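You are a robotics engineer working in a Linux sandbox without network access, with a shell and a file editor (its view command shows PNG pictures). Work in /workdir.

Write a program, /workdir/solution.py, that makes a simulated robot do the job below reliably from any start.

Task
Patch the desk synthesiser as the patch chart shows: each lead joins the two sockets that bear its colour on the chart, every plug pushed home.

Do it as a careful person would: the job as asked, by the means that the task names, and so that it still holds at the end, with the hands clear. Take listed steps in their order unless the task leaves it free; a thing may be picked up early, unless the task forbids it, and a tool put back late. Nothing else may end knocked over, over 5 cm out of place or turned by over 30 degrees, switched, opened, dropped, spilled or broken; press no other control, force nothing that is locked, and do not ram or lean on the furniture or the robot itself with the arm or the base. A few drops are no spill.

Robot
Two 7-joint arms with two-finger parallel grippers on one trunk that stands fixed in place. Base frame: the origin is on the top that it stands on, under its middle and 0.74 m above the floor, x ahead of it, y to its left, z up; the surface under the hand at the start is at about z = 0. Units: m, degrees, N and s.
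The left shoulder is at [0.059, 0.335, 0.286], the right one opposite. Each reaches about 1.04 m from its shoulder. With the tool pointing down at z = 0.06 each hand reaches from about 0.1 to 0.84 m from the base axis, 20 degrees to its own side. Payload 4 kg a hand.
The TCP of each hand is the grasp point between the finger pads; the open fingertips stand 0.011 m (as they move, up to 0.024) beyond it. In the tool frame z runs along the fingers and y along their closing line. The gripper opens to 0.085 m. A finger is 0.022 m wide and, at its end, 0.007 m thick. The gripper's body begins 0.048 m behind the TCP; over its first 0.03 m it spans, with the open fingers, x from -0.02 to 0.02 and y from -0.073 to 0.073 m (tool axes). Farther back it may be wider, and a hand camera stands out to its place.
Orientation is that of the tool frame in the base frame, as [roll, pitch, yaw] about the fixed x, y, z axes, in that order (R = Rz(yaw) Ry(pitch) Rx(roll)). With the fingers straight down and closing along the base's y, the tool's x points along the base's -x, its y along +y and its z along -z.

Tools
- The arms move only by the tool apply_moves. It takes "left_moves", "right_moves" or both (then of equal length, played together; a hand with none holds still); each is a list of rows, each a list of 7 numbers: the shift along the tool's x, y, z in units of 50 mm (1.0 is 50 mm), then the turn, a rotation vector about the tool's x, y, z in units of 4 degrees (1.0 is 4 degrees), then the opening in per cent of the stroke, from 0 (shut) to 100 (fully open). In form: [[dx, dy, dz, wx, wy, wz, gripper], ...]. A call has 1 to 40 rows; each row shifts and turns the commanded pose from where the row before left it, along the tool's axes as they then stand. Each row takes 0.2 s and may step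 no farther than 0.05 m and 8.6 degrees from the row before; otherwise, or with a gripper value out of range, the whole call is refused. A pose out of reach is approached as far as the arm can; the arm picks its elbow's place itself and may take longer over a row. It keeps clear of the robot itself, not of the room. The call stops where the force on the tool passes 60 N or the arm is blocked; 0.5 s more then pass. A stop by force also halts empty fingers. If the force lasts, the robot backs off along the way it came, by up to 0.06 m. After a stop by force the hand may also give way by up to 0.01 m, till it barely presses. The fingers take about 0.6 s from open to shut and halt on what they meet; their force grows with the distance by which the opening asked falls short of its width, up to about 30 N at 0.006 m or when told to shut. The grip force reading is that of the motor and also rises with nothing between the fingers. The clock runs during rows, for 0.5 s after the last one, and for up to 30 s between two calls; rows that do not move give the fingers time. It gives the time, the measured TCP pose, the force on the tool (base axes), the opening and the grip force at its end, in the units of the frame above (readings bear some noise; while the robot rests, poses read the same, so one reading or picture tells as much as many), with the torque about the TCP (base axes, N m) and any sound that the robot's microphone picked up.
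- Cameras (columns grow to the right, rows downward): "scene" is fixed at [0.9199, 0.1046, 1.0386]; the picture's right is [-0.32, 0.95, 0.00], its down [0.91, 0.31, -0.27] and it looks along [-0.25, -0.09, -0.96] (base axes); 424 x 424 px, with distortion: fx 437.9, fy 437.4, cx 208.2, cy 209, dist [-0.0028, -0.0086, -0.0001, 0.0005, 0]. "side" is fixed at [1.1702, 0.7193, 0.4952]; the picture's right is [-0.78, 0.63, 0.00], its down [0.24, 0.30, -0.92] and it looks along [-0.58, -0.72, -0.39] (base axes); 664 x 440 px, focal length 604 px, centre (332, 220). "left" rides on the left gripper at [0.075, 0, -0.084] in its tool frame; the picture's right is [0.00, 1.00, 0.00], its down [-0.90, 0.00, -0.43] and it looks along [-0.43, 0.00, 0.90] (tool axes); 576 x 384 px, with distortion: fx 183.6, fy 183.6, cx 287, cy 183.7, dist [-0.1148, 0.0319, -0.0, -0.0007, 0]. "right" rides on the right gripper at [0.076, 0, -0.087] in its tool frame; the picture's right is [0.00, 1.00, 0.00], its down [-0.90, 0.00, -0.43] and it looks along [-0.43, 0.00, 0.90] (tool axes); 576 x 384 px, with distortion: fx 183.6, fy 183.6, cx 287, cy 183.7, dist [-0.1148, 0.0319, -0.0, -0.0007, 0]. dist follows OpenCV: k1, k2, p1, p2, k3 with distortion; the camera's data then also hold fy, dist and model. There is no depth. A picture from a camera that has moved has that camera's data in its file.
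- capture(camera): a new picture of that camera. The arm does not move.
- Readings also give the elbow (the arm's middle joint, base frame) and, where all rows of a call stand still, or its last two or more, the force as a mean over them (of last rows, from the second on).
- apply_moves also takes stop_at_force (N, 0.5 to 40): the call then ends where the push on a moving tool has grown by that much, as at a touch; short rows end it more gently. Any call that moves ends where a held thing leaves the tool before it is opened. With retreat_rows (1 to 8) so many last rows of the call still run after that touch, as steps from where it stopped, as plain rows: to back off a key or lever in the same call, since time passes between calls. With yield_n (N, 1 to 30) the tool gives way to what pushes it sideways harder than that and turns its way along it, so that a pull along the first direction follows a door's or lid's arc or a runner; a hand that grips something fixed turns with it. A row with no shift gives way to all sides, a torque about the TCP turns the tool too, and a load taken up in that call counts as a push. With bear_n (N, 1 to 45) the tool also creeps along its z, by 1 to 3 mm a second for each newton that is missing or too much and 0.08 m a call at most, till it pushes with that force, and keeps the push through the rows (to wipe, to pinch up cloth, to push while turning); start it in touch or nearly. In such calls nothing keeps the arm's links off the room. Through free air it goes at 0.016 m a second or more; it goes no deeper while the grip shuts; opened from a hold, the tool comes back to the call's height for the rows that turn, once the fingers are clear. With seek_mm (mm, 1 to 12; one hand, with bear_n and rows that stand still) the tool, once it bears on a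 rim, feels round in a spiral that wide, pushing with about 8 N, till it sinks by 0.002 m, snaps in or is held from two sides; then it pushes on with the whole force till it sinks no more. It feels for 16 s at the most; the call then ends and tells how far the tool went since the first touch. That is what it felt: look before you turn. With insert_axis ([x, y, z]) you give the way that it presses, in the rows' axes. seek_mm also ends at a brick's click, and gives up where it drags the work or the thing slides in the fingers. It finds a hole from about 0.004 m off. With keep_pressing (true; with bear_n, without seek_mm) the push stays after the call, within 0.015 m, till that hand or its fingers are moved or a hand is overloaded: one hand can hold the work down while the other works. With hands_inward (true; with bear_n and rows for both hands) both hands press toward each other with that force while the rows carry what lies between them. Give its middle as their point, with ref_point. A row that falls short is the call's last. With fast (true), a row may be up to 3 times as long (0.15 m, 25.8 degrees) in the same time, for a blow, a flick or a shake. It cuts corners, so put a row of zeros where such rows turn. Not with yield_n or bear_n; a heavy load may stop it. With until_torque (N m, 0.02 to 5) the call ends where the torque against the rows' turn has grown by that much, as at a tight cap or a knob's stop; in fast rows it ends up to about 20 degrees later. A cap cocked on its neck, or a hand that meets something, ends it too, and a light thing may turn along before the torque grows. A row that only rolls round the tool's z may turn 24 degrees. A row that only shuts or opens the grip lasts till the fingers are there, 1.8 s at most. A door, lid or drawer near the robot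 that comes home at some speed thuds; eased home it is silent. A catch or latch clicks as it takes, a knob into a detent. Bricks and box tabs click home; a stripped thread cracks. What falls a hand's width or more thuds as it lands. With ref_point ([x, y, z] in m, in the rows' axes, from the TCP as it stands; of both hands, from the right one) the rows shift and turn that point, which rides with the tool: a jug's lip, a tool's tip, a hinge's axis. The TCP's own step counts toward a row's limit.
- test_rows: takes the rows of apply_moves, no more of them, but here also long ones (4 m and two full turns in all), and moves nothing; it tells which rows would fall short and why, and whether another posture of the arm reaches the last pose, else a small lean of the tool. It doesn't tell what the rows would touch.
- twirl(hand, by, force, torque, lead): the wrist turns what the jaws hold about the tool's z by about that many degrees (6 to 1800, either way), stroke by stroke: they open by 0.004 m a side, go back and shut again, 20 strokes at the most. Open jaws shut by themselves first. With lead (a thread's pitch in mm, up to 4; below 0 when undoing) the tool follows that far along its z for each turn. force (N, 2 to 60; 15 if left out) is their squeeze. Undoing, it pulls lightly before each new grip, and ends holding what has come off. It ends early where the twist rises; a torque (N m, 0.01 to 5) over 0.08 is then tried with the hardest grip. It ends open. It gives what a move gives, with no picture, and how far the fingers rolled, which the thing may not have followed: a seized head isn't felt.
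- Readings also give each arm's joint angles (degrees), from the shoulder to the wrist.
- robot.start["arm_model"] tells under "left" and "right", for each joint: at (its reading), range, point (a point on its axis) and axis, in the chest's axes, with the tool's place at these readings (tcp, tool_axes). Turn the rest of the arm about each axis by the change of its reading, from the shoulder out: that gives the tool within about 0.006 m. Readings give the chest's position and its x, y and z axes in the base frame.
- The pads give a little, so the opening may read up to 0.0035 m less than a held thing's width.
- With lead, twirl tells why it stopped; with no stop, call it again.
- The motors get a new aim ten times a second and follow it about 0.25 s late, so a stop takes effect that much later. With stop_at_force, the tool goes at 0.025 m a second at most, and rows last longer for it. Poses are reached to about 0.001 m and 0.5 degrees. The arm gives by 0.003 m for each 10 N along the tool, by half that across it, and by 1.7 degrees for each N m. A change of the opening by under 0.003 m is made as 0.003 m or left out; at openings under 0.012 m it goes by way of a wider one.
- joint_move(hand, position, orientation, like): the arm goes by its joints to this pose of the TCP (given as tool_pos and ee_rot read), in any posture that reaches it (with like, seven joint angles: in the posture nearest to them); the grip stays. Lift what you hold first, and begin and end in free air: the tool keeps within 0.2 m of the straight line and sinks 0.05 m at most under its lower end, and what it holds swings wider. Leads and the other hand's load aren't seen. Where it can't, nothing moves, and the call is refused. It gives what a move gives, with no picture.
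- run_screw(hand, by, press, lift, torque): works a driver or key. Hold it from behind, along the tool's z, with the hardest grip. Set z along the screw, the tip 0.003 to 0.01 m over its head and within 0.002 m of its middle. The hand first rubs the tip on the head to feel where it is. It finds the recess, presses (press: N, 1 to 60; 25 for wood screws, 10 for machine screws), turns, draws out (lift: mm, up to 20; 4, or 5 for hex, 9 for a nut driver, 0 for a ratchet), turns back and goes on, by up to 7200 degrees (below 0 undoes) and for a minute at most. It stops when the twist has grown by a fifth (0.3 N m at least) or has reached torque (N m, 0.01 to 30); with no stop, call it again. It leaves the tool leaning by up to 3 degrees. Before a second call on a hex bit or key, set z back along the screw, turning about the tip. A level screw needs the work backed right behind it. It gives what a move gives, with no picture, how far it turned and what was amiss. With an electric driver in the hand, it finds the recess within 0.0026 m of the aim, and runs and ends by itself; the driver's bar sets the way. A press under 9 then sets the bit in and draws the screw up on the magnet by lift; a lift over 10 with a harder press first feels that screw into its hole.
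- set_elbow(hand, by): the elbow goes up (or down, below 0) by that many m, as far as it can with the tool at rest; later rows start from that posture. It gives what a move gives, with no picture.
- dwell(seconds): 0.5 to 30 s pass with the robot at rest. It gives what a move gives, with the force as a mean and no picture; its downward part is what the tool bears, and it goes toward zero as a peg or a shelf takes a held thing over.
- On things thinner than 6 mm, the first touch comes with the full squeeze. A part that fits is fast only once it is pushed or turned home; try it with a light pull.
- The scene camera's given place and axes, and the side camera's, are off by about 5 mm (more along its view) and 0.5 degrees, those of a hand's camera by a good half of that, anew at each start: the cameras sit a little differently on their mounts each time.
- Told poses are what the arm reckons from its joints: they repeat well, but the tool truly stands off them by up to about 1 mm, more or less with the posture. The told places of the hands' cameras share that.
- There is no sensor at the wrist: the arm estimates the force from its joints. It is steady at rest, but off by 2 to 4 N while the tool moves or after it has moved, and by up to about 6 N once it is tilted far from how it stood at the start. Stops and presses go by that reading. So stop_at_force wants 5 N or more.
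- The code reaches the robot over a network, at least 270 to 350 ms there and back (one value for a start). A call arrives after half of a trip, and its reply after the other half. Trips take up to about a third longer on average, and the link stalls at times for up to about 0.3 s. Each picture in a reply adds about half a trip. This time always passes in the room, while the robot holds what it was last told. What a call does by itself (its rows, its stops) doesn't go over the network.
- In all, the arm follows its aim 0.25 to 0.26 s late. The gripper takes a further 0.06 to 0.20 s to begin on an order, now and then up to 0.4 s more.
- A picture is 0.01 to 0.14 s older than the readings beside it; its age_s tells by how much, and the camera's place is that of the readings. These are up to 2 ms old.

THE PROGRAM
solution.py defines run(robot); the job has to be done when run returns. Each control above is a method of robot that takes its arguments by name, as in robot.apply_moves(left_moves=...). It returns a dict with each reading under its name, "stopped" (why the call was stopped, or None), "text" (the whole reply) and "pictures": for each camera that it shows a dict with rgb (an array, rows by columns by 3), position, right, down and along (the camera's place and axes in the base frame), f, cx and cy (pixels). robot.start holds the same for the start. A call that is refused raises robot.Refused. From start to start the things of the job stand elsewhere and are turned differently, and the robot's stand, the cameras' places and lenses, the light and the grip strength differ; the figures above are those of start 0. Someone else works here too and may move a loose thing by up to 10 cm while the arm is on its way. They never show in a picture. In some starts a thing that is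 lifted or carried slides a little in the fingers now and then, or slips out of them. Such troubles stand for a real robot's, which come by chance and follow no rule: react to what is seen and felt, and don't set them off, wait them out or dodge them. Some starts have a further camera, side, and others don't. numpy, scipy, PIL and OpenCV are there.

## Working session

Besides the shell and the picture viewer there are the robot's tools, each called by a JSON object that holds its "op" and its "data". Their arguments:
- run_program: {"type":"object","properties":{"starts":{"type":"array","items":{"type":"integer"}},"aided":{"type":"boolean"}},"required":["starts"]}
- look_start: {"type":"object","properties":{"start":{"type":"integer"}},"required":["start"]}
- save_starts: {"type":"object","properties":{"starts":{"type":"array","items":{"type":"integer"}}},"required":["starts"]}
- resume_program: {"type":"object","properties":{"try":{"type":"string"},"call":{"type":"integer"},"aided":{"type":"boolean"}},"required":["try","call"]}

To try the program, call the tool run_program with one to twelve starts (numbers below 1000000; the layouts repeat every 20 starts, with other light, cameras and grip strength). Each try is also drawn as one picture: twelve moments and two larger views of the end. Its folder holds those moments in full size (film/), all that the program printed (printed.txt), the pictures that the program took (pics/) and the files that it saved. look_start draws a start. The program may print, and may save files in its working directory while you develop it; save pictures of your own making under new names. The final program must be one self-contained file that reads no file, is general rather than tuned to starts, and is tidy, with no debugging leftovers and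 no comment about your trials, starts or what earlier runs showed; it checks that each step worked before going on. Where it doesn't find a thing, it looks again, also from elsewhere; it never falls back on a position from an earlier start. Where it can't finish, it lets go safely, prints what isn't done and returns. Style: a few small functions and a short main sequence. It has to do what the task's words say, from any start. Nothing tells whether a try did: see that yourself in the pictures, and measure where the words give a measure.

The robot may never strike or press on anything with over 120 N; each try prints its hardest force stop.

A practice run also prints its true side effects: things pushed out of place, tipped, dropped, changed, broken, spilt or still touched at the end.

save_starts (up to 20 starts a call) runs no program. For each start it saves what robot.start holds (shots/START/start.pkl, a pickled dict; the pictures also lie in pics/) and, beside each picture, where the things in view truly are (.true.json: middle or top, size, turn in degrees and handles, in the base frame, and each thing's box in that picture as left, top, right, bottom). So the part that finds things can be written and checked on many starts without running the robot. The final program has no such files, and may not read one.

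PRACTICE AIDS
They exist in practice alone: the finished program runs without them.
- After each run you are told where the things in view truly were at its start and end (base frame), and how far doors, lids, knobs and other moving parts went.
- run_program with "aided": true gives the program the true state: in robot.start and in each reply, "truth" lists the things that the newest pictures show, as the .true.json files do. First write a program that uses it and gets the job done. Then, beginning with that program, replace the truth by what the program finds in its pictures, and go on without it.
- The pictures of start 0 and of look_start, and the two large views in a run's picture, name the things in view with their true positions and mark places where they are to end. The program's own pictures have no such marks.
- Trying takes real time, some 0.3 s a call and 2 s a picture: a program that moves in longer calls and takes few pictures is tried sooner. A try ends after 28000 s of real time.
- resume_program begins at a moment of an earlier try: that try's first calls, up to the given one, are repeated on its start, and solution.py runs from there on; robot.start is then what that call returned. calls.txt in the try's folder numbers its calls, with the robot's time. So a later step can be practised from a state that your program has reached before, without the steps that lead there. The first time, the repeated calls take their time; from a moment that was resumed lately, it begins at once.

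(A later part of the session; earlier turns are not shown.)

```bash
cd /workdir; cat src/c_sockets.py src/d_plugs.py
```

```text
def spot_sockets(view, synth, reach=0.004):
    """The sockets that show clearly within reach of their expected places: (indices, pixels)."""
    step, half = 0.00025, 32
    radius = np.hypot(*np.mgrid[-half:half + 1, -half:half + 1]) * step
    nut = np.clip((radius - 0.0062) / 0.0008, -1, 1) + np.clip((radius - 0.002) / 0.0008, -1, 1) / 2
    spare = int(reach / step)
    span = np.arange(-half - spare, half + spare + 1) * step
    patch = lattice(span, span, [0]).reshape(len(span), len(span), 3)
    grey, indices, pixels = view.rgb.min(axis=2), [], []
    for k, socket in enumerate(SOCKETS):
        seen = view.sample(grey, to_base(synth, socket + patch), 0)
        score = cv2.matchTemplate(seen, nut.astype(np.float32), cv2.TM_CCOEFF_NORMED)
        i, j = np.unravel_index(score.argmax(), score.shape)
        rim = seen[i:i + 2 * half + 1, j:j + 2 * half + 1][np.abs(radius - 0.0076) < 0.0004]
        if score[i, j] > 0.6 and 0 < min(i, j) <= max(i, j) < 2 * spare and rim.min() > 0.7 * np.median(rim) > 0.2:
            indices.append(k)
            pixels.append(view.project(to_base(synth, socket + patch[i + half, j + half])))
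    return indices, np.reshape(pixels, (-1, 2))


def socket_misfit(view, synth, spotted):
    indices, pixels = spotted
    return (view.project(to_base(synth, SOCKETS[indices])) - pixels).ravel() / 0.2


def solve(residuals, spread):
    """Robust least squares for corrections that are expected to lie within this spread of zero."""
    spread = np.asarray(spread)

    def all_residuals(x):
        misfit = residuals(x * spread)
        return np.r_[np.sign(misfit) * 1.5 * np.sqrt(np.log1p((misfit / 1.5) ** 2)), x]
    first = least_squares(lambda x: np.r_[residuals(x * spread), x], np.zeros(len(spread)), loss="soft_l1")
    return least_squares(all_residuals, first.x).x * spread


def fit_mount(views, synth):
    """A hand camera's mounting error and the synthesiser's stand, from several views of it."""
    x = np.zeros(10)
    for reach in (0.02, 0.008, 0.002):
        spotted = [spot_sockets(view.shifted(x[:6]), synth + x[6:], reach) for view in views]
        x = solve(lambda x: np.concatenate([socket_misfit(view.shifted(x[:6]), synth + x[6:], spots)
                                            for view, spots in zip(views, spotted)]),
                  [0.003, 0.003, 0.005] + [0.006] * 3 + [0.03, 0.03, 0.001, 0.1])
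    if sum(len(indices) >= 5 for indices, _ in spotted) < 3:
        raise Trouble("too few sockets show to calibrate the camera")
    return x[:6], synth + x[6:]


def align(view, synth):
    """The view with its camera put right by the sockets in it, and how many of them show."""
    for reach in (0.008, 0.002):
        spotted = spot_sockets(view, synth, reach)
        view = view.shifted(solve(lambda x: socket_misfit(view.shifted(x), synth, spotted),
                                  [0.002] * 3 + [0.003] * 3))
    return view, len(spotted[0])


# ---------------------------------------------------------------- plugs

# Along a plug from its centre: the tip of the pin and the front of the barrel.
TIP, SHOULDER, BARREL = 0.025, 0.011, 0.005
# Where a plug's colour shows and where it doesn't: (along, across, weight).
PLUG_PATTERN = np.array(
    [(t, 0, 0.05) for t in (-0.028, -0.02, -0.012, -0.004, 0.003, 0.008)]
    + [(t, s * 0.003, 0.7 / 6) for t in (-0.011, -0.002, 0.007) for s in (-1, 1)]
    + [(t, s * w, -0.06) for t, w in ((-0.03, 0.005), (-0.024, 0.006), (-0.011, 0.008), (-0.002, 0.008), (0.007, 0.008))
       for s in (-1, 1)] + [(t, 0, -0.2) for t in (0.015, 0.02)])


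def hue_leeway(colour):
    """How many degrees a hue may differ from a lead's before it is nearer another's."""
    return min([25] + [abs((HUES[other] - HUES[colour] + 180) % 360 - 180) / 2 for other in HUES if other != colour])


def tint(view, colour):
    """How surely each pixel shows a lead of this colour, from 0 to 1."""
    top = view.rgb.max(axis=2)
    saturation = np.ptp(view.rgb, axis=2) / (top + 0.05)
    floor = 0.3 if colour in ("red", "orange", "yellow") else 0.15
    near = (hue_leeway(colour) - hue_gap(view.rgb, colour)) / 5 + 0.5
    return np.clip((saturation - floor) / 0.3, 0, 1) * np.clip(near, 0, 1)


def search_plugs(views, colour, centres, directions):
    """The plugs among these centres and directions that all views agree on: [(score, pose)], best first."""
    tints = [tint(view, colour) for view in views]
    for view, image in zip(views, tints):
        centres = centres[view.sample(image, centres, 0) > 0.3]
    if len(centres) > 1500:
        ring = lattice(*[[-0.01, 0, 0.01]] * 3)
        spill = sum(view.sample(image, centres[:, None] + ring, 0).mean(axis=1) - view.sample(image, centres, 0)
                    for view, image in zip(views, tints))
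        centres = centres[np.argsort(spill)[:1500]]
    along, across, weights = PLUG_PATTERN.T
    score = np.zeros((len(centres), len(directions)))
    for view, image in zip(views, tints):
        sideways = np.cross(directions, (centres - view.place)[:, None])
        sideways /= np.linalg.norm(sideways, axis=-1, keepdims=True) + 1e-9
        points = (centres[:, None, None] + along[:, None] * directions[:, None]
                  + across[:, None] * sideways[:, :, None])
        score += view.sample(image, points, 0) @ weights / len(views)
    found = []
    while score.size and score.max() > 0.2 and len(found) < 8:
        i, j = np.unravel_index(score.argmax(), score.shape)
        found.append((score[i, j], (centres[i], directions[j])))
        offsets = centres - centres[i]
        lengthwise = np.clip(offsets @ directions[j], -0.025, 0.012)
        score[np.linalg.norm(offsets - lengthwise[:, None] * directions[j], axis=1) < 0.008] = 0
    return found


def behind_fingers(view, points, grips):
    """Which points the fingers hide. A grip is (tool pose, width)."""
    way = view.place - points
    way /= np.linalg.norm(way, axis=1, keepdims=True)
    hidden = np.zeros(len(points), bool)
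    for (position, axes), width in grips:
        x, y, z = ((points[:, None] + np.arange(0, 0.05, 0.001)[:, None] * way[:, None] - position) @ axes).T
        outward = np.abs(y) - width / 2
        hidden |= ((np.abs(x) < 0.012) & (z < 0.025) & (outward > 0.0008)
                   & (outward < 0.008 + 0.3 * np.maximum(0.01 - z, 0))).any(axis=0)
    return hidden


def silhouette(view, plug):
    """Points on the outline of a plug's coloured body, with the outward normal at each."""
    centre, axis = plug
    sight = unit(centre - view.place)
    across = unit(np.cross(axis, sight))
    bulge = np.cross(across, axis) * -np.sign(axis @ sight)
    points, normals = [], []
    for sign in (-1, 1):
        for t in (-0.022, -0.019, -0.016, -0.012, -0.008, -0.004, 0.0, 0.003, 0.006, 0.009):
            radius = np.interp(t, [-0.025, -0.014, -0.0139], [0.00225, 0.00425, BARREL])
            points.append(centre + t * axis + sign * radius * across)
            normals.append(sign * across)
        for angle in (0.7, 0.95):
            points.append(centre + SHOULDER * axis + BARREL * (sign * np.cos(angle) * across + np.sin(angle) * bulge))
            normals.append(sign * unit(np.cross(sight, np.cos(angle) * bulge - sign * np.sin(angle) * across)))
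            normals[-1] *= np.sign(normals[-1] @ axis)
    return np.array(points), np.array(normals)


def find_edges(view, colour, plug, grips, reach):
    """Where the colour ends near a plug's expected outline: (outline points, normals, offsets, doubts)."""
    points, normals = silhouette(view, plug)
    pixel = 0.001 / np.linalg.norm(view.project(points + 0.001 * normals) - view.project(points), axis=1).clip(0.1)
    offsets = np.linspace(-1, 1, 41) * (reach + 2 * pixel)[:, None]
    rgb = view.sample(view.rgb, points[:, None] + offsets[..., None] * normals[:, None], 0)
    chroma = np.ptp(rgb, axis=2) * np.clip(2 - hue_gap(rgb, colour) / hue_leeway(colour), 0, 1)
    fall = np.maximum(-np.gradient(chroma, axis=1), 0)
    peak = np.take_along_axis(offsets, fall.argmax(axis=1)[:, None], 1)
    fall *= np.abs(offsets - peak) < 1.6 * pixel[:, None]
    found = (fall * offsets).sum(axis=1) / (fall.sum(axis=1) + 1e-6)
    inside = view.sample(tint(view, colour), points + (found - 1.5 * pixel)[:, None] * normals, 0)
    good = (fall.sum(axis=1) > 0.04) & (inside > 0.4) & (np.abs(found) < reach) & ~behind_fingers(view, points, grips)
    return points[good], normals[good], found[good], 0.4 * pixel[good]


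def fit_plug(views, colour, plug, firm_axis, spread, grips=()):
    """Refine a plug's pose by its outline. Gives the pose and, for each view, how many edges agree.

    spread tells how far it may be off: across firm_axis, along firm_axis, along the plug,
    turned about firm_axis and turned toward it.
    """
    axes = frame(plug[1], firm_axis)[:, [1, 0, 2]] * [-1, 1, 1]

    def placed(x):
        return plug[0] + axes @ x[:3], axes @ turn([x[4], x[3], 0])
    x = np.zeros(5)
    for reach in (0.004, 0.003, 0.002, 0.0012):
        centre, now = placed(x)
        edges = [find_edges(view, colour, (centre, now[:, 2]), grips, reach) for view in views]
        points, normals, offsets, doubts = (np.concatenate(part) for part in zip(*edges))
        local = (points - centre) @ now

        def misfit(x):
            centre, now = placed(x)
            return (np.sum((centre + local @ now.T - points) * normals, axis=1) - offsets) / doubts
        x = solve(misfit, spread)
    centre, now = placed(x)
    agree = np.split(np.abs(misfit(x)) < 2.5, np.cumsum([len(part[0]) for part in edges])[:-1])
    return (centre, now[:, 2]), [int(part.sum()) for part in agree]
```

```bash
cd /workdir; cat src/e_rig.py src/f_desk.py
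```

```text
# ---------------------------------------------------------------- arms

def leaning(azimuth, lean):
    """Tool axes with the camera toward the azimuth and the wrist leaning that way by lean."""
    return frame(-np.cos(lean) * UP - np.sin(lean) * heading(azimuth), heading(azimuth))


def tilt_and_roll(hand, axes):
    """Tool axes as a tilt from straight down and the camera's azimuth, counted the way the wrist can turn."""
    tilt = Rotation.align_vectors([axes[:, 2]], [-UP])[0].as_rotvec()
    x, y, _ = axes[:, 0] @ turn(tilt)
    return np.r_[tilt, SIDE[hand] * ((SIDE[hand] * np.arctan2(y, x) - 1.4) % (2 * np.pi) + 1.4)]


def between(hand, start, goal, parts):
    """Poses at these parts of the way from one pose to another."""
    first, last = tilt_and_roll(hand, start[1]), tilt_and_roll(hand, goal[1])
    angles = first + np.outer(parts, last - first)
    return [(start[0] + part * (goal[0] - start[0]), turn(angle[:3]) @ leaning(angle[3], 0))
            for part, angle in zip(parts, angles)]


def hand_balls(half_gap):
    """The hand's outline as balls (x, y, z, radius) in the tool frame."""
    pair = [(x, half_gap + 0.004, z, 0.005) for x in (-0.006, 0.006) for z in (0.019, 0.006)]
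    pair += [(0, half_gap + 0.009, -0.012, 0.012), (0, half_gap / 2 + 0.028, -0.036, 0.018),
             (0, 0.048, -0.062, 0.021), (0.055, 0.028, -0.157, 0.022)]
    middle = [(0.078, 0, -0.09, 0.025), (0.045, 0, -0.115, 0.025), (-0.04, 0, -0.09, 0.028)]
    middle += [(0, 0, z, 0.045) for z in np.arange(-0.095, -0.33, -0.04)]
    return np.array(pair + [(x, -y, z, r) for x, y, z, r in pair] + middle)


def arm_strain(hand, shoulder, pose):
    """How awkward a pose is for the arm (0 is easy, over 1 is not to be tried), and its links as balls."""
    upper, fore = 0.421, 0.314
    wrist = pose[0] - 0.31 * pose[1][:, 2]
    span = np.linalg.norm(wrist - shoulder)
    top, _, line = frame(wrist - shoulder, UP).T
    along = np.clip((upper ** 2 - fore ** 2 + span ** 2) / (2 * span), -upper, upper)
    choices = []
    for swivel in np.radians([15, 25, 35, 45, 60]):
        out = np.cos(swivel) * top + SIDE[hand] * np.sin(swivel) * np.cross(top, line)
        elbow = shoulder + along * line + np.sqrt(upper ** 2 - along ** 2) * out
        forearm = frame(wrist - elbow, -out)
        bend, back = pose[1][:, 2] @ forearm, -forearm[:, 2] @ pose[1]
        twist = np.degrees(np.arctan2(SIDE[hand] * bend[1], bend[0]))
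        roll = 180 - np.degrees(np.arctan2(SIDE[hand] * back[1], back[0])) % 360
        excess = np.array([(abs(twist) - 125) / 45, (roll - 130) / 40, (-roll - 20) / 60,
                           (np.degrees(np.arccos(bend[2])) - 95) / 20, (swivel - 0.3) / 0.9,
                           (span - 0.66) / 0.055, (0.36 - span) / 0.08,
                           (0.1 - (elbow - shoulder) @ unit(line * [1, 1, 0])) / 0.1])
        choices.append((np.sum(np.maximum(excess, 0) ** 2), elbow))
    strain, elbow = min(choices, key=lambda choice: choice[0])
    links = np.vstack([np.linspace(shoulder, elbow, 8), np.linspace(elbow, wrist, 7)])
    return strain, np.c_[links, np.full(len(links), 0.05)]


class Rig:
    """The robot's hands and cameras, moved by poses (position, axes) in the base frame."""

    def __init__(self, robot):
        self.robot, self.last = robot, robot.start
        self.cameras = [name for name in ("scene", "side") if name in robot.start["pictures"]]
        self.opening = {hand: 100 for hand in SIDE}
        self.held = {hand: None for hand in SIDE}
        self.mount = {hand: np.zeros(6) for hand in SIDE}
        self.shoulder = {hand: np.add(robot.start["arm_model"][hand]["point"][1], robot.start["chest position"])
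                         for hand in SIDE}

    def pose(self, hand):
        return (np.array(self.last[hand + "_tool_pos"]),
                Rotation.from_euler("xyz", self.last[hand + "_ee_rot"], degrees=True).as_matrix())

    def width(self, hand):
        return self.last[hand + "_gripper_width"]

    def force(self, hand):
        return np.array(self.last[hand + "_contact_force"])

    def look(self, camera):
        view = View(camera, self.robot.capture(camera=camera)["pictures"][camera])
        return view.shifted(self.mount[camera]) if camera in SIDE else view

    def play(self, rows, **options):
        self.last = self.robot.apply_moves(**{hand + "_moves": rows[hand] for hand in rows}, **options)

    def grip(self, hand, opening):
        self.opening[hand] = opening
        self.play({hand: [[0, 0, 0, 0, 0, 0, opening]]})

    def wait(self, seconds):
        self.last = self.robot.dwell(seconds=seconds)

    def nudge(self, hand, shift, count=1, **options):
        """Shift the commanded position in equal rows, whatever the hand bears on."""
        step = shift @ self.pose(hand)[1] / count / 0.05
        self.play({hand: [[*step.tolist(), 0, 0, 0, self.opening[hand]]] * count}, **options)

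    def move(self, goals, speed=0.2):
        """Take hands straight to their goals, starting and ending gently."""
        count = 2
        for hand, (position, axes) in goals.items():
            change = tilt_and_roll(hand, axes) - tilt_and_roll(hand, self.pose(hand)[1])
            angle = np.degrees(np.linalg.norm(change[:3]) + abs(change[3]))
            count = max(count, np.linalg.norm(position - self.pose(hand)[0]) / min(speed, 0.245) / 0.2, angle / 8.4)
        parts = (1 - np.cos(np.linspace(0, np.pi, int(np.ceil(count * np.pi / 2)) + 1))) / 2
        rows = {}
        for hand, goal in goals.items():
            poses = between(hand, self.pose(hand), goal, parts)
            rows[hand] = [[*((b[0] - a[0]) @ a[1] / 0.05).tolist(),
                           *(Rotation.from_matrix(a[1].T @ b[1]).as_rotvec(degrees=True) / 4).tolist(),
                           self.opening[hand]] for a, b in zip(poses, poses[1:])]
        for first in range(0, len(parts) - 1, 40):
            self.play({hand: rows[hand][first:first + 40] for hand in rows})
            if self.last["stopped"]:
                raise Trouble(f"a move was stopped: {self.last['stopped']}")
        if any(np.linalg.norm(self.pose(hand)[0] - goals[hand][0]) > 0.012 for hand in goals):
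            raise Trouble("a hand did not get where it was sent")


# ---------------------------------------------------------------- keeping clear

def box_gap(points, low, high):
    return np.linalg.norm(np.maximum(np.maximum(low - points, points - high), 0), axis=-1)


def crowding(gaps, radii):
    """A penalty that passes 1 where balls come within a few millimetres of something."""
    return np.sum(2 * np.maximum(1 - (gaps - radii) / np.minimum(0.7 * radii, 0.02), 0) ** 2)


class Desk:
    """What is known of the job: where the synthesiser and the chart stand, and what is plugged in."""

    def __init__(self, synth, chart):
        self.synth, self.chart = synth, chart
        self.patches, self.seated = {}, set()

    def socket(self, index):
        return to_base(self.synth, SOCKETS[index])

    def gaps(self, points):
        """Distance from each point to the synthesiser, the plugs in it and the chart."""
        local, board = from_base(self.synth, points), from_base(self.chart, points)
        gaps = [box_gap(local, [-0.12, -0.15, 0], [0.075, 0.15, PANEL])]
        gaps += [box_gap(local, knob - 0.008, knob + 0.008) for knob in KNOBS]
        gaps += [box_gap(local, SOCKETS[k] - 0.005, SOCKETS[k] + [0.005, 0.005, 0.05]) for k in self.seated]
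        face = board @ [np.sin(CHART_SLANT), 0, np.cos(CHART_SLANT)]
        gaps += [box_gap(np.c_[board, face], [-0.18, -0.215, 0, -1], [0.005, 0.215, 0.265, 0.003])]
        return np.min(gaps, axis=0)

    def under(self, points):
        """The height of the table or the panel at these places."""
        return PANEL * (box_gap(from_base(self.synth, points)[..., :2], [-0.12, -0.15], [0.075, 0.15]) == 0)

    def hides(self, view, point):
        """Whether the chart or the synthesiser stands between the camera and the point."""
        return (self.gaps(np.linspace(point + 0.01 * UP, view.place, 200)) == 0).sum() > 1


def body(rig, hand, pose, opening=None):
    """Strain and balls of a hand and its arm at a pose."""
    strain, links = arm_strain(hand, rig.shoulder[hand], pose)
    balls = hand_balls(max(0.005, 0.000425 * (rig.opening[hand] if opening is None else opening)))
    return strain, np.vstack([np.c_[balls[:, :3] @ pose[1].T + pose[0], balls[:, 3]], links])


def cost(rig, desk, goals, opening=None, alone=False):
    """Strain and crowding with these hands at their goals and, unless alone, any other where it is."""
    bodies = {hand: body(rig, hand, goals[hand], opening) if hand in goals else body(rig, hand, rig.pose(hand))
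              for hand in (goals if alone else SIDE)}
    total = 0
    for hand in goals:
        strain, balls = bodies[hand]
        gaps = desk.gaps(balls[:, :3])
        if not alone:
            others = bodies[OTHER[hand]][1]
            gaps = np.minimum(gaps, (np.linalg.norm(balls[:, None, :3] - others[:, :3], axis=-1) - others[:, 3]).min(axis=1) - 0.015)
        total += strain + crowding(gaps, balls[:, 3])
    return total


def travel(rig, desk, hand, goal, floor=0.0, speed=0.25):
    """Go to a pose straight, or by way of the lowest level above floor that is clear."""
    start, routes = rig.pose(hand), []
    for level in [floor] + [z for z in (0.16, 0.24, 0.34) if z > floor]:
        stops = [(p + UP * max(level - p[2], 0), axes) for p, axes in (start, goal)]
        worst = max(cost(rig, desk, {hand: pose}) for pose in between(hand, *stops, np.linspace(0.1, 0.9, 9)))
        routes.append((max(worst, 0.8) + level, stops))
    for stop in min(routes, key=lambda route: route[0])[1] + [goal]:
        here = rig.pose(hand)
        if np.linalg.norm(stop[0] - here[0]) > 0.006 or not np.allclose(stop[1], here[1], atol=0.03):
            rig.move({hand: stop}, speed)


def rest_pose(hand):
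    return np.array([0.48, 0.5 * SIDE[hand], 0.3]), leaning(np.pi + 1.5 * SIDE[hand], 0)


def park(rig, desk, hand):
    if np.linalg.norm(rig.pose(hand)[0] - rest_pose(hand)[0]) > 0.01:
        travel(rig, desk, hand, rest_pose(hand), floor=0.22)


# ---------------------------------------------------------------- survey

def vantage_views(rig):
    """Pictures of the whole desk: from the fixed cameras, then from each hand held high."""
    for camera in rig.cameras:
        yield rig.look(camera)
    for x, hand in itertools.product((0.5, 0.58), SIDE):
        rig.move({hand: (np.array([x, 0.1 * SIDE[hand], 0.34]), leaning(np.pi + 1.3 * SIDE[hand], -0.15))})
        view = rig.look(hand)
        rig.move({hand: rest_pose(hand)})
        yield view


def find_desk(rig):
    """Find the synthesiser and the chart, and read the chart."""
    synth = chart = patches = None
    for view in vantage_views(rig):
        if synth is None:
            likeness, stand = find_thing(view, SYNTH_PATTERN)
            synth = stand if likeness > 0.75 else None
        if patches is None:
            likeness, chart = find_thing(view, CHART_PATTERN)
            patches = read_chart(view, chart) if likeness > 0.75 else None
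        if synth is not None and patches:
            desk = Desk(synth, chart)
            desk.patches = patches
            return desk
    raise Trouble("the synthesiser or its chart can't be made out")


def calibrate(rig, desk, hand):
    """Look at the sockets from several sides to learn how the hand's camera sits."""
    side, views = SIDE[hand], []
    for x, y, z, swing, lean in ((0.0, 0.11, 0.17, -75, -10), (0.0, 0.06, 0.15, -45, 5), (0.04, 0.07, 0.15, -10, 5),
                                 (0.02, 0.05, 0.16, 10, 25), (0.02, -0.02, 0.13, 25, 35)):
        options = [(to_base(desk.synth, [x, side * y, z]),
                    leaning(desk.synth[3] + np.pi - side * np.radians(swing + extra), np.radians(lean)))
                   for extra in (0, -15, 15, -30, 30)]
        travel(rig, desk, hand, min(options, key=lambda pose: max(cost(rig, desk, {hand: pose}), 0.4)))
        rig.wait(0.5)
        views.append(rig.look(hand))
    rig.mount[hand], desk.synth = fit_mount(views, desk.synth)
    note("mount", hand, rig.mount[hand], desk.synth)  # DEV
    park(rig, desk, hand)


def survey(rig):
    rig.move({hand: (rig.pose(hand)[0] * [1, 1, 0] + 0.32 * UP, rig.pose(hand)[1]) for hand in SIDE})
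    rig.move({hand: rest_pose(hand) for hand in SIDE})
    desk = find_desk(rig)
    for hand in SIDE:
        calibrate(rig, desk, hand)
    return desk
```

```bash
cd /workdir; cat src/g_pick.py src/h_hand.py
```

```text
# ---------------------------------------------------------------- picking a lead up

LEVEL_DIRECTIONS = np.array([heading(angle) for angle in np.radians(np.arange(0, 360, 10))])


def lying_plugs(view, desk, colour, middle, reach, least):
    """Plugs of this colour that lie on the table or the panel within reach of middle."""
    span = np.arange(-reach, reach, 0.002)
    centres = lattice(span + middle[0], span + middle[1], [BARREL])
    centres[:, 2] += desk.under(centres)
    return [plug for score, plug in search_plugs([view], colour, centres, LEVEL_DIRECTIONS)
            if score > least and not desk.hides(view, plug[0])]


def hands_for(desk, point):
    """Both hands, the one on the point's side of the synthesiser first."""
    return sorted(SIDE, key=lambda hand: -SIDE[hand] * from_base(desk.synth, point)[1])


def look_down(rig, desk, hand, point):
    """A picture from straight above a point."""
    options = []
    for swing, lean, height in itertools.product(np.radians([90, 60, 120, 30, 0]), (0, 0.25), (0.2, 0.27)):
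        axes = leaning(desk.synth[3] + np.pi + SIDE[hand] * swing, lean)
        options.append((point + height * UP - axes @ [0.075, 0, -0.085], axes))
    travel(rig, desk, hand, min(options, key=lambda pose: max(cost(rig, desk, {hand: pose}), 0.5)), floor=0.15)
    return rig.look(hand)


def likely_places(rig, desk, colour):
    """Places to look for a lead: where the fixed cameras show its colour, then all round the synthesiser."""
    for camera in rig.cameras:
        yield from (plug[0] for plug in lying_plugs(rig.look(camera), desk, colour, desk.synth, 0.5, 0.5)[:3])
    for y, x in itertools.product((-0.25, 0.25, -0.1, 0.1, -0.42), (0.06, -0.1)):
        yield to_base(desk.synth, [x, y, 0])


def clutter(view, plug):
    """The share of the fingers' way beside a lying plug that other cables take up."""
    across = np.cross(UP, plug[1])
    strip = np.r_[-0.02:-0.007:0.001, 0.008:0.021:0.001]
    rgb = view.sample(view.rgb, plug[0] + lattice(np.arange(-0.014, 0.01, 0.002), strip, [0]) @ [plug[1], across, UP], 0)
    return np.mean(np.ptp(rgb, axis=1) > 0.35 * rgb.max(axis=1) + 0.02)


def pinch_pose(desk, plug, flip, tilt):
    """The tool pose that pinches a lying plug, its fingertips just above what the plug lies on."""
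    axes = leaning(np.arctan2(plug[1][1], plug[1][0]) + flip, tilt)
    position = plug[0] - 0.002 * plug[1] - axes @ [0.008 * np.sign(tilt), 0, 0.02]
    ground = max(plug[0][2] - BARREL - 0.001, desk.under(plug[0]))
    position[2] = ground + 0.0012 + 0.024 * np.cos(tilt) + 0.011 * abs(np.sin(tilt))
    return position, axes


def best_pinch(rig, desk, hand, view, plugs):
    """The plug that is easiest to pinch, and how: (cost, plug, flip, tilt)."""
    options = []
    for plug, flip, tilt in itertools.product(plugs, (0, np.pi), np.radians([0, -12, -25, 12, 25])):
        effort = cost(rig, desk, {hand: pinch_pose(desk, plug, flip, tilt)}, 30)
        options.append((effort + 20 * clutter(view, plug) + abs(tilt) + 0.1 * flip, plug, flip, tilt))
    return min(options, key=lambda option: option[0])


def pinch(rig, desk, hand, colour, view, plug, flip, tilt):
    """Close in on a lying plug, check that it is still there, and grip it. Tells whether that worked."""
    position, axes = pinch_pose(desk, plug, flip, tilt)
    rig.opening[hand] = 30
    travel(rig, desk, hand, (position - 0.04 * axes[:, 2], axes), floor=0.1)
    plug, agree = fit_plug([view, rig.look(hand)], colour, plug, UP, [0.003, 0.002, 0.003, 0.15, 0.06],
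                           [(rig.pose(hand), rig.width(hand))])
    note("pinch", colour, hand, plug[0], plug[1], agree, flip, tilt)  # DEV
    if min(agree) < 10:
        return False
    position, axes = pinch_pose(desk, plug, flip, tilt)
    rig.move({hand: (position - 0.012 * axes[:, 2], axes)})
    rig.move({hand: (position, axes)}, 0.02)
    rig.grip(hand, 0)
    rig.move({hand: (position + 0.04 * UP, axes)}, 0.08)
    if not 0.006 < rig.width(hand) < 0.012:
        rig.grip(hand, 50)
        return False
    rig.held[hand] = (plug[0] - position) @ axes, plug[1] @ axes
    return True


def pick_up(rig, desk, colour):
    """Find a lead and lift it by one plug."""
    for hand in SIDE:
        park(rig, desk, hand)
    for place in likely_places(rig, desk, colour):
        hand = hands_for(desk, place)[0]
        park(rig, desk, OTHER[hand])
        view = look_down(rig, desk, hand, place)
        plugs = lying_plugs(view, desk, colour, place, 0.16, 0.65)[:2]
        if plugs:
            effort, *how = best_pinch(rig, desk, hand, view, plugs)
            note("best", colour, effort, len(plugs))  # DEV
            if pinch(rig, desk, hand, colour, view, *how):
                return
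            raise Trouble("the plug was not gripped")
    raise Trouble("the lead can't be found")


# ---------------------------------------------------------------- taking the plugs tip down

# A plug is pushed in with the hand leaning, so that its cable passes behind the hand.
LEAN = np.radians(40)
POINTING = np.array([np.sin(LEAN), 0, np.cos(LEAN)])
GOOD_HOLD = 0.02 * POINTING - 0.012 * np.cross([0, 1, 0], POINTING), POINTING
SWINGS = np.radians([30, 20, 40, 10, 50, 0, 60])
STEEP_DIRECTIONS = np.array([unit([x, y, -1]) for x in np.arange(-0.6, 0.7, 0.2) for y in np.arange(-0.6, 0.7, 0.2)])


def azimuth(desk, hand, swing):
    """The way a hand leans: back toward the chart, and by swing to its own side."""
    return desk.synth[3] + np.pi - SIDE[hand] * swing


def tool_for(plug, toward, hold=GOOD_HOLD):
    """The tool pose, leaning toward an azimuth, at which a plug held like this has the given pose."""
    axes = frame(plug[1], heading(toward)) @ frame(hold[1], np.array([1.0, 0, 0])).T
    return plug[0] - axes @ hold[0], axes


def easiest(rig, desk, options):
    """Among goals for one or both hands, the easiest, with a liking for those listed early: (cost, goals)."""
    costs = [cost(rig, desk, goals) + 0.3 * k / len(options) for k, goals in enumerate(options)]
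    return min(costs), options[int(np.argmin(costs))]


def still_held(rig, hand):
    if rig.held[hand] is not None and not 0.006 < rig.width(hand) < 0.012:
        rig.held[hand] = None
        raise Trouble(f"the plug slipped from the {hand} hand")


def well_held(hold):
    if hold is None:
        return False
    centre, axis = hold
    corner = np.array([0.011, 0, 0.024]) - centre
    return (abs(np.arctan2(axis[0], axis[2]) - LEAN) < 0.2 and 0 < corner @ axis < SHOULDER - 0.0025
            and -0.005 < corner @ np.cross([0, 1, 0], axis) < 0.011)


def hanging_pose(spot, axes, hold):
    """The pose with these axes from which the free plug hangs down to about the spot."""
    way = axes @ hold[1]
    return spot + 0.09 * way * [1, 1, 0] + (0.26 + 0.06 * way[2]) * UP - axes @ hold[0], axes


def viewing_poses(hand, spot, toward):
    """Poses from which a hand looks down on the spot, so that the table is behind the plug."""
    aside = heading(toward - SIDE[hand] * np.pi / 2)
    return [(spot + 0.08 * heading(toward) + shift * aside + 0.09 * UP, leaning(toward, 0.5))
            for shift in (0.09, -0.03, 0.04)]


def plan_handover(rig, desk, holder):
    """Where on its own side the holder is to dangle the free plug: (spot, holder's pose, taker's azimuth)."""
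    taker, plans = OTHER[holder], []
    for x, y, z, swing in itertools.product((-0.06, -0.02, 0.02, 0.06), (0.22, 0.26, 0.3), (0.08, 0.14), SWINGS[:5]):
        spot, toward = to_base(desk.synth, [x, SIDE[holder] * y, z]), azimuth(desk, taker, swing)
        poses = [tool_for((spot, -UP), toward), viewing_poses(taker, spot, toward)[1]]
        effort = 4 * (x + z) + abs(swing - 0.6) + sum(cost(rig, desk, {taker: pose}, 60, True) for pose in poses)
        for lean in (-0.4, 0):
            high = hanging_pose(spot, leaning(toward + SIDE[holder] * 1.9, lean), rig.held[holder])
            plans.append((effort + cost(rig, desk, {holder: high}, alone=True), spot, high, toward))
    best = min(plans, key=lambda plan: plan[0])
    note("plan", holder, best[0], from_base(desk.synth, best[1]), best[2][0], np.degrees(best[3] - desk.synth[3]))  # DEV
    return best[1:]


def find_dangling(rig, desk, hand, colour, spot, toward):
    """Look at the dangling plug from two sides. Gives its pose and the views."""
    views, span = [], np.arange(-0.09, 0.09, 0.003)
    for pose in viewing_poses(hand, spot, toward):
        travel(rig, desk, hand, pose)
        rig.wait(1.0)
        views.append(rig.look(hand))
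        found = len(views) > 1 and search_plugs(views[-2:], colour, spot + lattice(span, span, span[10:]), STEEP_DIRECTIONS)
        if found: note("dangling", found[0][0], found[0][1][0] - spot)  # DEV
        if found and found[0][0] > 0.5:
            return found[0][1], views[-2:]
        still_held(rig, OTHER[hand])
    raise Trouble("the dangling plug can't be seen")


def take_dangling(rig, desk, hand, colour, spot, toward):
    """Grip the plug that hangs from the other hand, deep between the fingers."""
    rig.opening[hand] = 60
    plug, views = find_dangling(rig, desk, hand, colour, spot, toward)
    for back in (0.045, 0.02, 0):
        plug, agree = fit_plug(views, colour, plug, heading(toward), [0.003, 0.003, 0.003, 0.15, 0.15])
        note("take", hand, plug[0], plug[1], agree)  # DEV
        position, axes = tool_for(plug, toward)
        if back:
            rig.move({hand: (position - back * axes[:, 2] + 0.3 * back * SIDE[hand] * axes[:, 1], axes)}, 0.1)
            views.append(rig.look(hand))
    still_held(rig, OTHER[hand])
    rig.move({hand: (position, axes)}, 0.05)
    rig.grip(hand, 0)
    position, axes = rig.pose(hand)
    if not 0.006 < rig.width(hand) < 0.012:
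        rig.grip(hand, 60)
        rig.move({hand: (position - 0.08 * axes[:, 2], axes)})
        raise Trouble("the dangling plug was missed")
    rig.held[hand] = ((plug[0] - position) @ axes) * [1, 0, 1], unit((plug[1] @ axes) * [1, 0, 1])


def carry(rig, desk, middle):
    """With both plugs held, bring the hands side by side and then, well above the panel, to a place."""
    aside = 0.07 * heading(desk.synth[3] + np.pi / 2)
    here = (rig.pose("left")[0] + rig.pose("right")[0]) / 2
    for place in (here, middle):
        across = from_base(desk.synth, place)[1]
        rig.move({hand: (place * [1, 1, 0] + 0.23 * UP + SIDE[hand] * aside,
                         leaning(azimuth(desk, hand, np.clip(0.4 - 2 * SIDE[hand] * across, -0.2, 0.6)), 0.55))
                  for hand in SIDE}, 0.15)


def set_free(rig, desk, giver, spot, toward):
    """With both plugs held, let the giver's hang down from the other hand."""
    holder = OTHER[giver]
    carry(rig, desk, spot)
    aside = heading(desk.synth[3] + np.pi / 2) * SIDE[giver]
    low = leaning(toward, LEAN)
    rig.move({holder: (spot + 0.21 * UP - 0.06 * aside, leaning(azimuth(desk, holder, -0.6), 0.2)),
              giver: (spot + 0.07 * UP + 0.03 * aside, low)}, 0.15)
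    still_held(rig, holder)
    rig.grip(giver, 60)
    rig.held[giver] = None
    rig.move({giver: (rig.pose(giver)[0] - 0.1 * low[:, 2] + 0.05 * aside, low)})


def hand_over(rig, desk, holder, colour):
    """Let the free plug dangle from the holder and take it with the other hand."""
    taker = OTHER[holder]
    spot, high, toward = plan_handover(rig, desk, holder)
    if rig.held[taker] is not None:
        set_free(rig, desk, taker, spot, toward)
    travel(rig, desk, holder, high, floor=high[0][2] - 0.04, speed=0.15)
    still_held(rig, holder)
    take_dangling(rig, desk, taker, colour, spot, toward)
    aside = heading(desk.synth[3] + np.pi / 2) * SIDE[holder]
    rig.move({holder: (rig.pose(taker)[0] + 0.15 * UP + 0.08 * aside + 0.03 * heading(desk.synth[3]),
                       leaning(azimuth(desk, holder, -0.8), 0))}, 0.15)


def take_both(rig, desk, colour):
    """Go on until each hand holds one of the lead's plugs well."""
    if not any(rig.held.values()):
        pick_up(rig, desk, colour)
    for _ in SIDE:
        if not all(well_held(hold) for hold in rig.held.values()):
            hand_over(rig, desk, max(SIDE, key=lambda h: (well_held(rig.held[h]), rig.held[h] is not None)), colour)
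```

```bash
cd /workdir; cat src/i_insert.py dev/m2.py dev/hook.py dev/build.sh dev/n.py dev/c.py dev/p.py dev/lg.py
```

```text
# ---------------------------------------------------------------- plugging in

HOME = 0.0143
TRIAL_OFFSETS = 0.0012 * np.array([(0, 0), (1, 0), (-1, 0), (0, 1), (0, -1), (2, 0), (-2, 0)])


def held_plug(rig, hand):
    position, axes = rig.pose(hand)
    return position + axes @ rig.held[hand][0], axes @ rig.held[hand][1]


def above(desk, index, height):
    """A plug's pose with its tip this high over a socket."""
    return desk.socket(index) + (TIP + height) * UP, -UP


def as_seen(rig, view, aligned, hand):
    """The tool's pose as the sockets in its camera's view put it."""
    position, axes = rig.pose(hand)
    change = aligned.axes @ view.axes.T
    return aligned.place + change @ (position - view.place), change @ axes


def measure_hold(rig, desk, hand, colour, watched):
    """Measure how the plug sits in the hand, also with the other camera if watched.

    Gives how far the tool truly stands, as against the sockets, from where the arm reckons it.
    """
    view = rig.look(hand)
    aligned, count = align(view, desk.synth)
    views = [aligned] + ([align(rig.look(OTHER[hand]), desk.synth)[0]] if watched else [])
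    position, axes = as_seen(rig, view, aligned, hand)
    hold = rig.held[hand]
    spread = [0.003, 0.0005, 0.003, 0.12, 0.015] if watched else [0.0003, 0.0003, 0.001, 0.01, 0.01]
    plug, agree = fit_plug(views, colour, (position + axes @ hold[0], axes @ hold[1]), axes[:, 1], spread,
                           [((position, axes), rig.width(hand))])
    rig.held[hand] = (plug[0] - position) @ axes, plug[1] @ axes
    error = plug[0] - held_plug(rig, hand)[0]
    note("hold", hand, count, agree, *[np.round(1000 * np.array([(h[0] + TIP * h[1]) @ np.cross([0, 1, 0], POINTING), (h[0] + TIP * h[1])[1], (h[0] + TIP * h[1]) @ POINTING, np.degrees(np.arctan2(h[1][0], h[1][2])) / 1000]), 1) for h in (hold, rig.held[hand])], np.round(error * 1000, 1))  # DEV
    return error


def formation(rig, desk, hand, index, height, shifts):
    """Goals with one hand's plug over a socket and the other hand at one of these shifts from it."""
    other, options = OTHER[hand], []
    for shift, swing, other_swing in itertools.product(shifts, SWINGS, SWINGS[:4]):
        place = to_base(desk.synth, SOCKETS[index] + np.multiply(shift, [1, SIDE[other], 1]))
        options.append({hand: tool_for(above(desk, index, height), azimuth(desk, hand, swing), rig.held[hand]),
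                        other: (place, leaning(azimuth(desk, other, other_swing), LEAN))})
    effort, goals = easiest(rig, desk, options)
    note("formation", hand, effort, [k for k, o in enumerate(options) if o is goals])  # DEV
    return goals


def inspect(rig, desk, hand, colour, index):
    """Hold the plug over its socket, where both cameras see it, and measure the hold."""
    rig.move(formation(rig, desk, hand, index, 0.075, [(0.07, 0.08, 0.13), (0.06, 0.11, 0.13)]))
    still_held(rig, hand)
    measure_hold(rig, desk, hand, colour, True)


def depth(rig, desk, hand, index, error):
    """How far the pin is in its socket."""
    centre, axis = held_plug(rig, hand)
    return (desk.socket(index) - centre - error - TIP * axis)[2]


def find_hole(rig, desk, hand, colour, index):
    """Set the pin into its socket, trying lightly round the place seen. Gives the arm's error, or None."""
    toward = np.arctan2(*rig.pose(hand)[1][1::-1, 0])
    error = np.zeros(3)
    for height in (0.012, 0.004):
        rig.move({hand: tool_for((above(desk, index, height)[0] - error, -UP), toward, rig.held[hand])}, 0.08)
        still_held(rig, hand)
        error = measure_hold(rig, desk, hand, colour, False)
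    for along, across in TRIAL_OFFSETS:
        aim = above(desk, index, 0.002)[0] - error + along * heading(toward) + across * heading(toward + np.pi / 2)
        for _ in range(3):
            rig.move({hand: tool_for((aim, -UP), toward, rig.held[hand])})
            if np.linalg.norm((held_plug(rig, hand)[0] - aim)[:2]) < 0.0003:
                break
        unloaded = rig.force(hand)
        rig.nudge(hand, -0.006 * UP, 4)
        note("probe", along, across, np.round(1000 * (held_plug(rig, hand)[0] - aim), 1), round(1000 * depth(rig, desk, hand, index, error), 1), np.round(rig.force(hand) - unloaded), np.round(unloaded))  # DEV
        if depth(rig, desk, hand, index, error) > 0.002:
            return error, unloaded
        rig.nudge(hand, 0.006 * UP, 2)
    raise Trouble("the pin does not find its socket")


def push_home(rig, desk, hand, index, error, unloaded):
    """Push step by step, giving way sideways, until the plug snaps in; then ease off. Tells whether it did."""
    start, snapped, sent = rig.pose(hand)[0], False, np.zeros(3)
    for _ in range(14):
        load = rig.force(hand) - unloaded
        if snapped or load[2] > 32:
            break
        step = 0.0003 * load * [1, 1, 0] - 0.003 * UP
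        rig.nudge(hand, step, 3)
        sent += step
        snapped = "snap" in rig.last["text"]
        note("push", round(1000 * depth(rig, desk, hand, index, error), 1), np.round(rig.force(hand) - unloaded), snapped)  # DEV
    rig.nudge(hand, rig.pose(hand)[0] - start - sent, 3)
    return snapped


def let_go(rig, hand):
    rig.grip(hand, 30)
    rig.held[hand] = None
    position, axes = rig.pose(hand)
    rig.move({hand: (position - 0.07 * axes[:, 2], axes)}, 0.1)


def plug_in(rig, desk, hand, colour, index):
    goals = formation(rig, desk, hand, index, 0.003, [(0.0, 0.13, 0.11), (0.05, 0.12, 0.11)])
    goals[hand] = goals[hand][0] + 0.06 * UP, goals[hand][1]
    rig.move(goals if rig.held[OTHER[hand]] else {hand: goals[hand]})
    if not push_home(rig, desk, hand, index, *find_hole(rig, desk, hand, colour, index)):
        raise Trouble("the plug does not snap in")
    desk.seated.add(index)
    let_go(rig, hand)


def patch(rig, desk, colour):
    sockets = dict(zip(("right", "left"), sorted(desk.patches[colour], key=lambda k: PLACES[k][::-1])))
    take_both(rig, desk, colour)
    carry(rig, desk, to_base(desk.synth, [0.02, np.mean(SOCKETS[desk.patches[colour], 1]), 0]))
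    for hand in ("right", "left"):
        inspect(rig, desk, hand, colour, sockets[hand])
    for hand in ("left", "right"):
        plug_in(rig, desk, hand, colour, sockets[hand])
        if hand == "left":
            park(rig, desk, hand)
        rig.look("side")  # DEV


def working_order(patches):
    """Front sockets first, so that the hands don't lean over plugs that are already in."""
    def in_the_way(first, later):
        return sum((PLACES[a][0] < PLACES[b][0]) * max(2 - abs(PLACES[a][1] - PLACES[b][1]), 0)
                   for a in patches[first] for b in patches[later])
    return min(itertools.permutations(sorted(patches, key=lambda colour: -sum(patches[colour]))),
               key=lambda order: sum(in_the_way(*pair) for pair in itertools.combinations(order, 2)))


def run(robot):
    rig = Rig(robot)
    desk = survey(rig)
    note('chart',desk.chart,working_order(desk.patches))
    for colour in working_order(desk.patches):
        note('=====',colour,rig.last['clock'])
        patch(rig,desk,colour)
    for h in SIDE: park(rig,desk,h)


import pickle as _pk, sys as _sys, time as _time, traceback as _tb
_LOG=[]
def note(*a): _LOG.append(('note',' '.join(str(np.round(x,4).tolist() if isinstance(x,(np.ndarray,float)) else x) for x in a)))
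_OBJ={}
def _keep(cls):
    init=cls.__init__
    def f(s,*a,**k): _OBJ[cls.__name__]=s; init(s,*a,**k)
    cls.__init__=f
_keep(Rig);_keep(Desk)
def _snap(): return _pk.dumps({n:{k:v for k,v in vars(o).items() if k not in('robot','last')} for n,o in _OBJ.items()})
def resume(robot):
    import base64
    st=_pk.loads(base64.b64decode(STATE)); rig=Rig.__new__(Rig); desk=Desk.__new__(Desk)
    vars(rig).update(st['Rig']); vars(desk).update(st['Desk']); rig.robot=robot; _OBJ.update(Rig=rig,Desk=desk); rig.wait(0.5)
    for h in SIDE: note('mount',h,rig.mount[h],desk.synth)
    return rig,desk
class _Spy:
    def __init__(s,r): s.r=r; s.start=r.start; s.Refused=r.Refused; s.n=0; _LOG.append(('start',s.slim(r.start)))
    def slim(s,o):
        o=dict(o); o['pictures']={c:dict(p,rgb=cv2.imencode('.png',p['rgb'])[1]) for c,p in o.get('pictures',{}).items()}; return o
    def __getattr__(s,k):
        def f(**kw):
            o=getattr(s.r,k)(**kw); s.n+=1; st=[]; fr=_sys._getframe(1)
            while fr and len(st)<7: st.append(fr.f_code.co_name); fr=fr.f_back
            _LOG.append(('call',s.n,k,kw,s.slim(o),st,_snap()))
            if 'truth' in o: s.truth=o['truth']
            return o
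        return f
_run=run
def run(robot):
    t=_time.time(); c=_time.process_time()
    try: _run(_Spy(robot))
    except BaseException: note(_tb.format_exc()); print(_tb.format_exc()[-80:])
    finally: note('real',round(_time.time()-t),'cpu',round(_time.process_time()-c)); _pk.dump(_LOG,open('log.pkl','wb'))
#!/bin/bash
# usage: build.sh main.py [run call]
cd /workdir; cat src/[a-y]_*.py $1 dev/hook.py > solution.py; [ -n "$2" ] && python3 dev/state.py $2 $3 >> solution.py; python3 -c "import solution" ; wc -l solution.py
from lg import *
for d in (batch() if len(sys.argv)<2 or sys.argv[1]=='last' else [x for x in glob.glob('/workdir/runs/'+sys.argv[1])]):
    L=load(d);print('##',d[-12:]);n=0
    pat=sys.argv[2] if len(sys.argv)>2 else '.'
    lo,hi=(map(int,sys.argv[3].split(':')) if len(sys.argv)>3 else (0,1e9))
    for e in L:
        if e[0]=='call':
            n=e[1]
            if e[4].get('stopped') and lo<=n<=hi: print(n,'STOP',e[4]['stopped'],e[5][:4])
        elif e[0]=='note' and re.search(pat,e[1]) and lo<=n<=hi:
            t=re.sub(r'np\.float64|array','',e[1]); t=re.sub(r'(\.\d{4})\d+',r'\1',t); t=re.sub(r' +',' ',t)
            print(n,t[-420:] if 'Traceback' in t else t[:260])
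# c.py run lo:hi [colour]
from lg import *
L=load(sys.argv[1]);lo,hi=map(int,sys.argv[2].split(':'));col=sys.argv[3] if len(sys.argv)>3 else None
for e in L:
    if e[0]=='call' and lo<=e[1]<=hi:
        r=e[4];s=f"{e[1]} {e[2][:5]} {'<'.join(x for x in e[5][:5] if x not in('play','look','run','patch','move'))[:40]}"
        if 'clock' in r:
            hs=[h for h in SIDE if h+'_moves' in e[3]]
            s+=f" t{r['clock']:.0f}"+''.join(f" {h[0].upper()}{len(e[3][h+'_moves'])} {np.round(np.array(r[h+'_tool_pos'])*1000).astype(int).tolist()} w{r[h+'_gripper_width']*1000:.1f} F{np.round(r[h+'_contact_force']).astype(int).tolist()}"+(f" q{np.round(r[h+'_joint angles']).astype(int).tolist()}" if len(sys.argv)>4 else '') for h in hs)
            x=[l for l in r['text'].split('\n') if not l.startswith(('left_','right_','chest','clock'))]
            if x: s+=' '+' '.join(x)[:200]
        if col and r.get('truth') and e[2]=='capture': s+=' '+str([(np.round(np.array(t['centre'])*1000).astype(int).tolist(),t['tilt']) for t in r['truth'] if t['name']==col+' plug'])
        print(s.replace(', ',','))
# p.py run "calls" cols scale [crop]
from lg import *
ims=[]
for spec in sys.argv[1].split('+'):
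    d,sel=spec.split(':');C=caps(load(d));sel=eval(sel)
    for c in C:
        if c['n'] in sel:
            im=pic(c['e'])[1]['rgb'][...,::-1].copy()
            if c['cam']=='side': im=im[56:,88:]
            if len(sys.argv)>4: y0,y1,x0,x1=eval(sys.argv[4]);im=im[y0:y1,x0:x1].copy()
            cv2.putText(im,f"{c['n']}{c['cam'][0]}",(2,12),0,0.45,(255,0,255));ims.append(im)
cv2.imwrite('view/a.png',mont(ims,int(sys.argv[2]),float(sys.argv[3])))
import sys,pickle,glob,re,os;sys.path.insert(0,'/workdir/dev')
from mont import *
exec(''.join(open(f).read() for f in sorted(glob.glob('/workdir/src/[a-y]_*.py'))))
np.set_printoptions(precision=4,suppress=True,linewidth=200)
def note(*a): pass
def batch(k=-1):
    ds=sorted(glob.glob('/workdir/runs/*'),key=lambda d:(d.split('/')[-1][:3],int(d.split('start')[-1])));ids=sorted({d.split('/')[-1][:3] for d in ds}); i=ids[k] if isinstance(k,int) else k
    return [d for d in ds if d.split('/')[-1][:3]==i]
def load(d):
    if not os.path.exists(d): d='/workdir/runs/'+d
    return pickle.load(open(d+'/log.pkl','rb'))
def pic(e):
    c=e[3]['camera'];p=dict(e[4]['pictures'][c]);p['rgb']=cv2.imdecode(p['rgb'],1);return c,p
def caps(L):
    out=[];last=L[0][1];mount={h:np.zeros(6) for h in SIDE};synth=None
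    for e in L:
        if e[0]=='note':
            m=re.match(r'mount (\w+) (\[.*?\]) (\[.*?\])',e[1])
            if m: mount=dict(mount);mount[m[1]]=np.array(eval(m[2]));synth=np.array(eval(m[3]))
        if e[0]!='call':continue
        if e[2]=='capture': out.append(dict(n=e[1],e=e,cam=e[3]['camera'],st=e[5],last=last,mount=mount,synth=synth,truth=e[4].get('truth')))
        elif 'clock' in e[4]: last=e[4]
    return out
def vw(c):
    cam,p=pic(c['e']);v=View(cam,p);v.raw=p['rgb'];return v.shifted(c['mount'][cam]) if cam in SIDE else v
def pose_of(r,h): return np.array(r[h+'_tool_pos']),Rotation.from_euler('xyz',r[h+'_ee_rot'],degrees=True).as_matrix()
def notes(L): return [e[1] for e in L if e[0]=='note']
```

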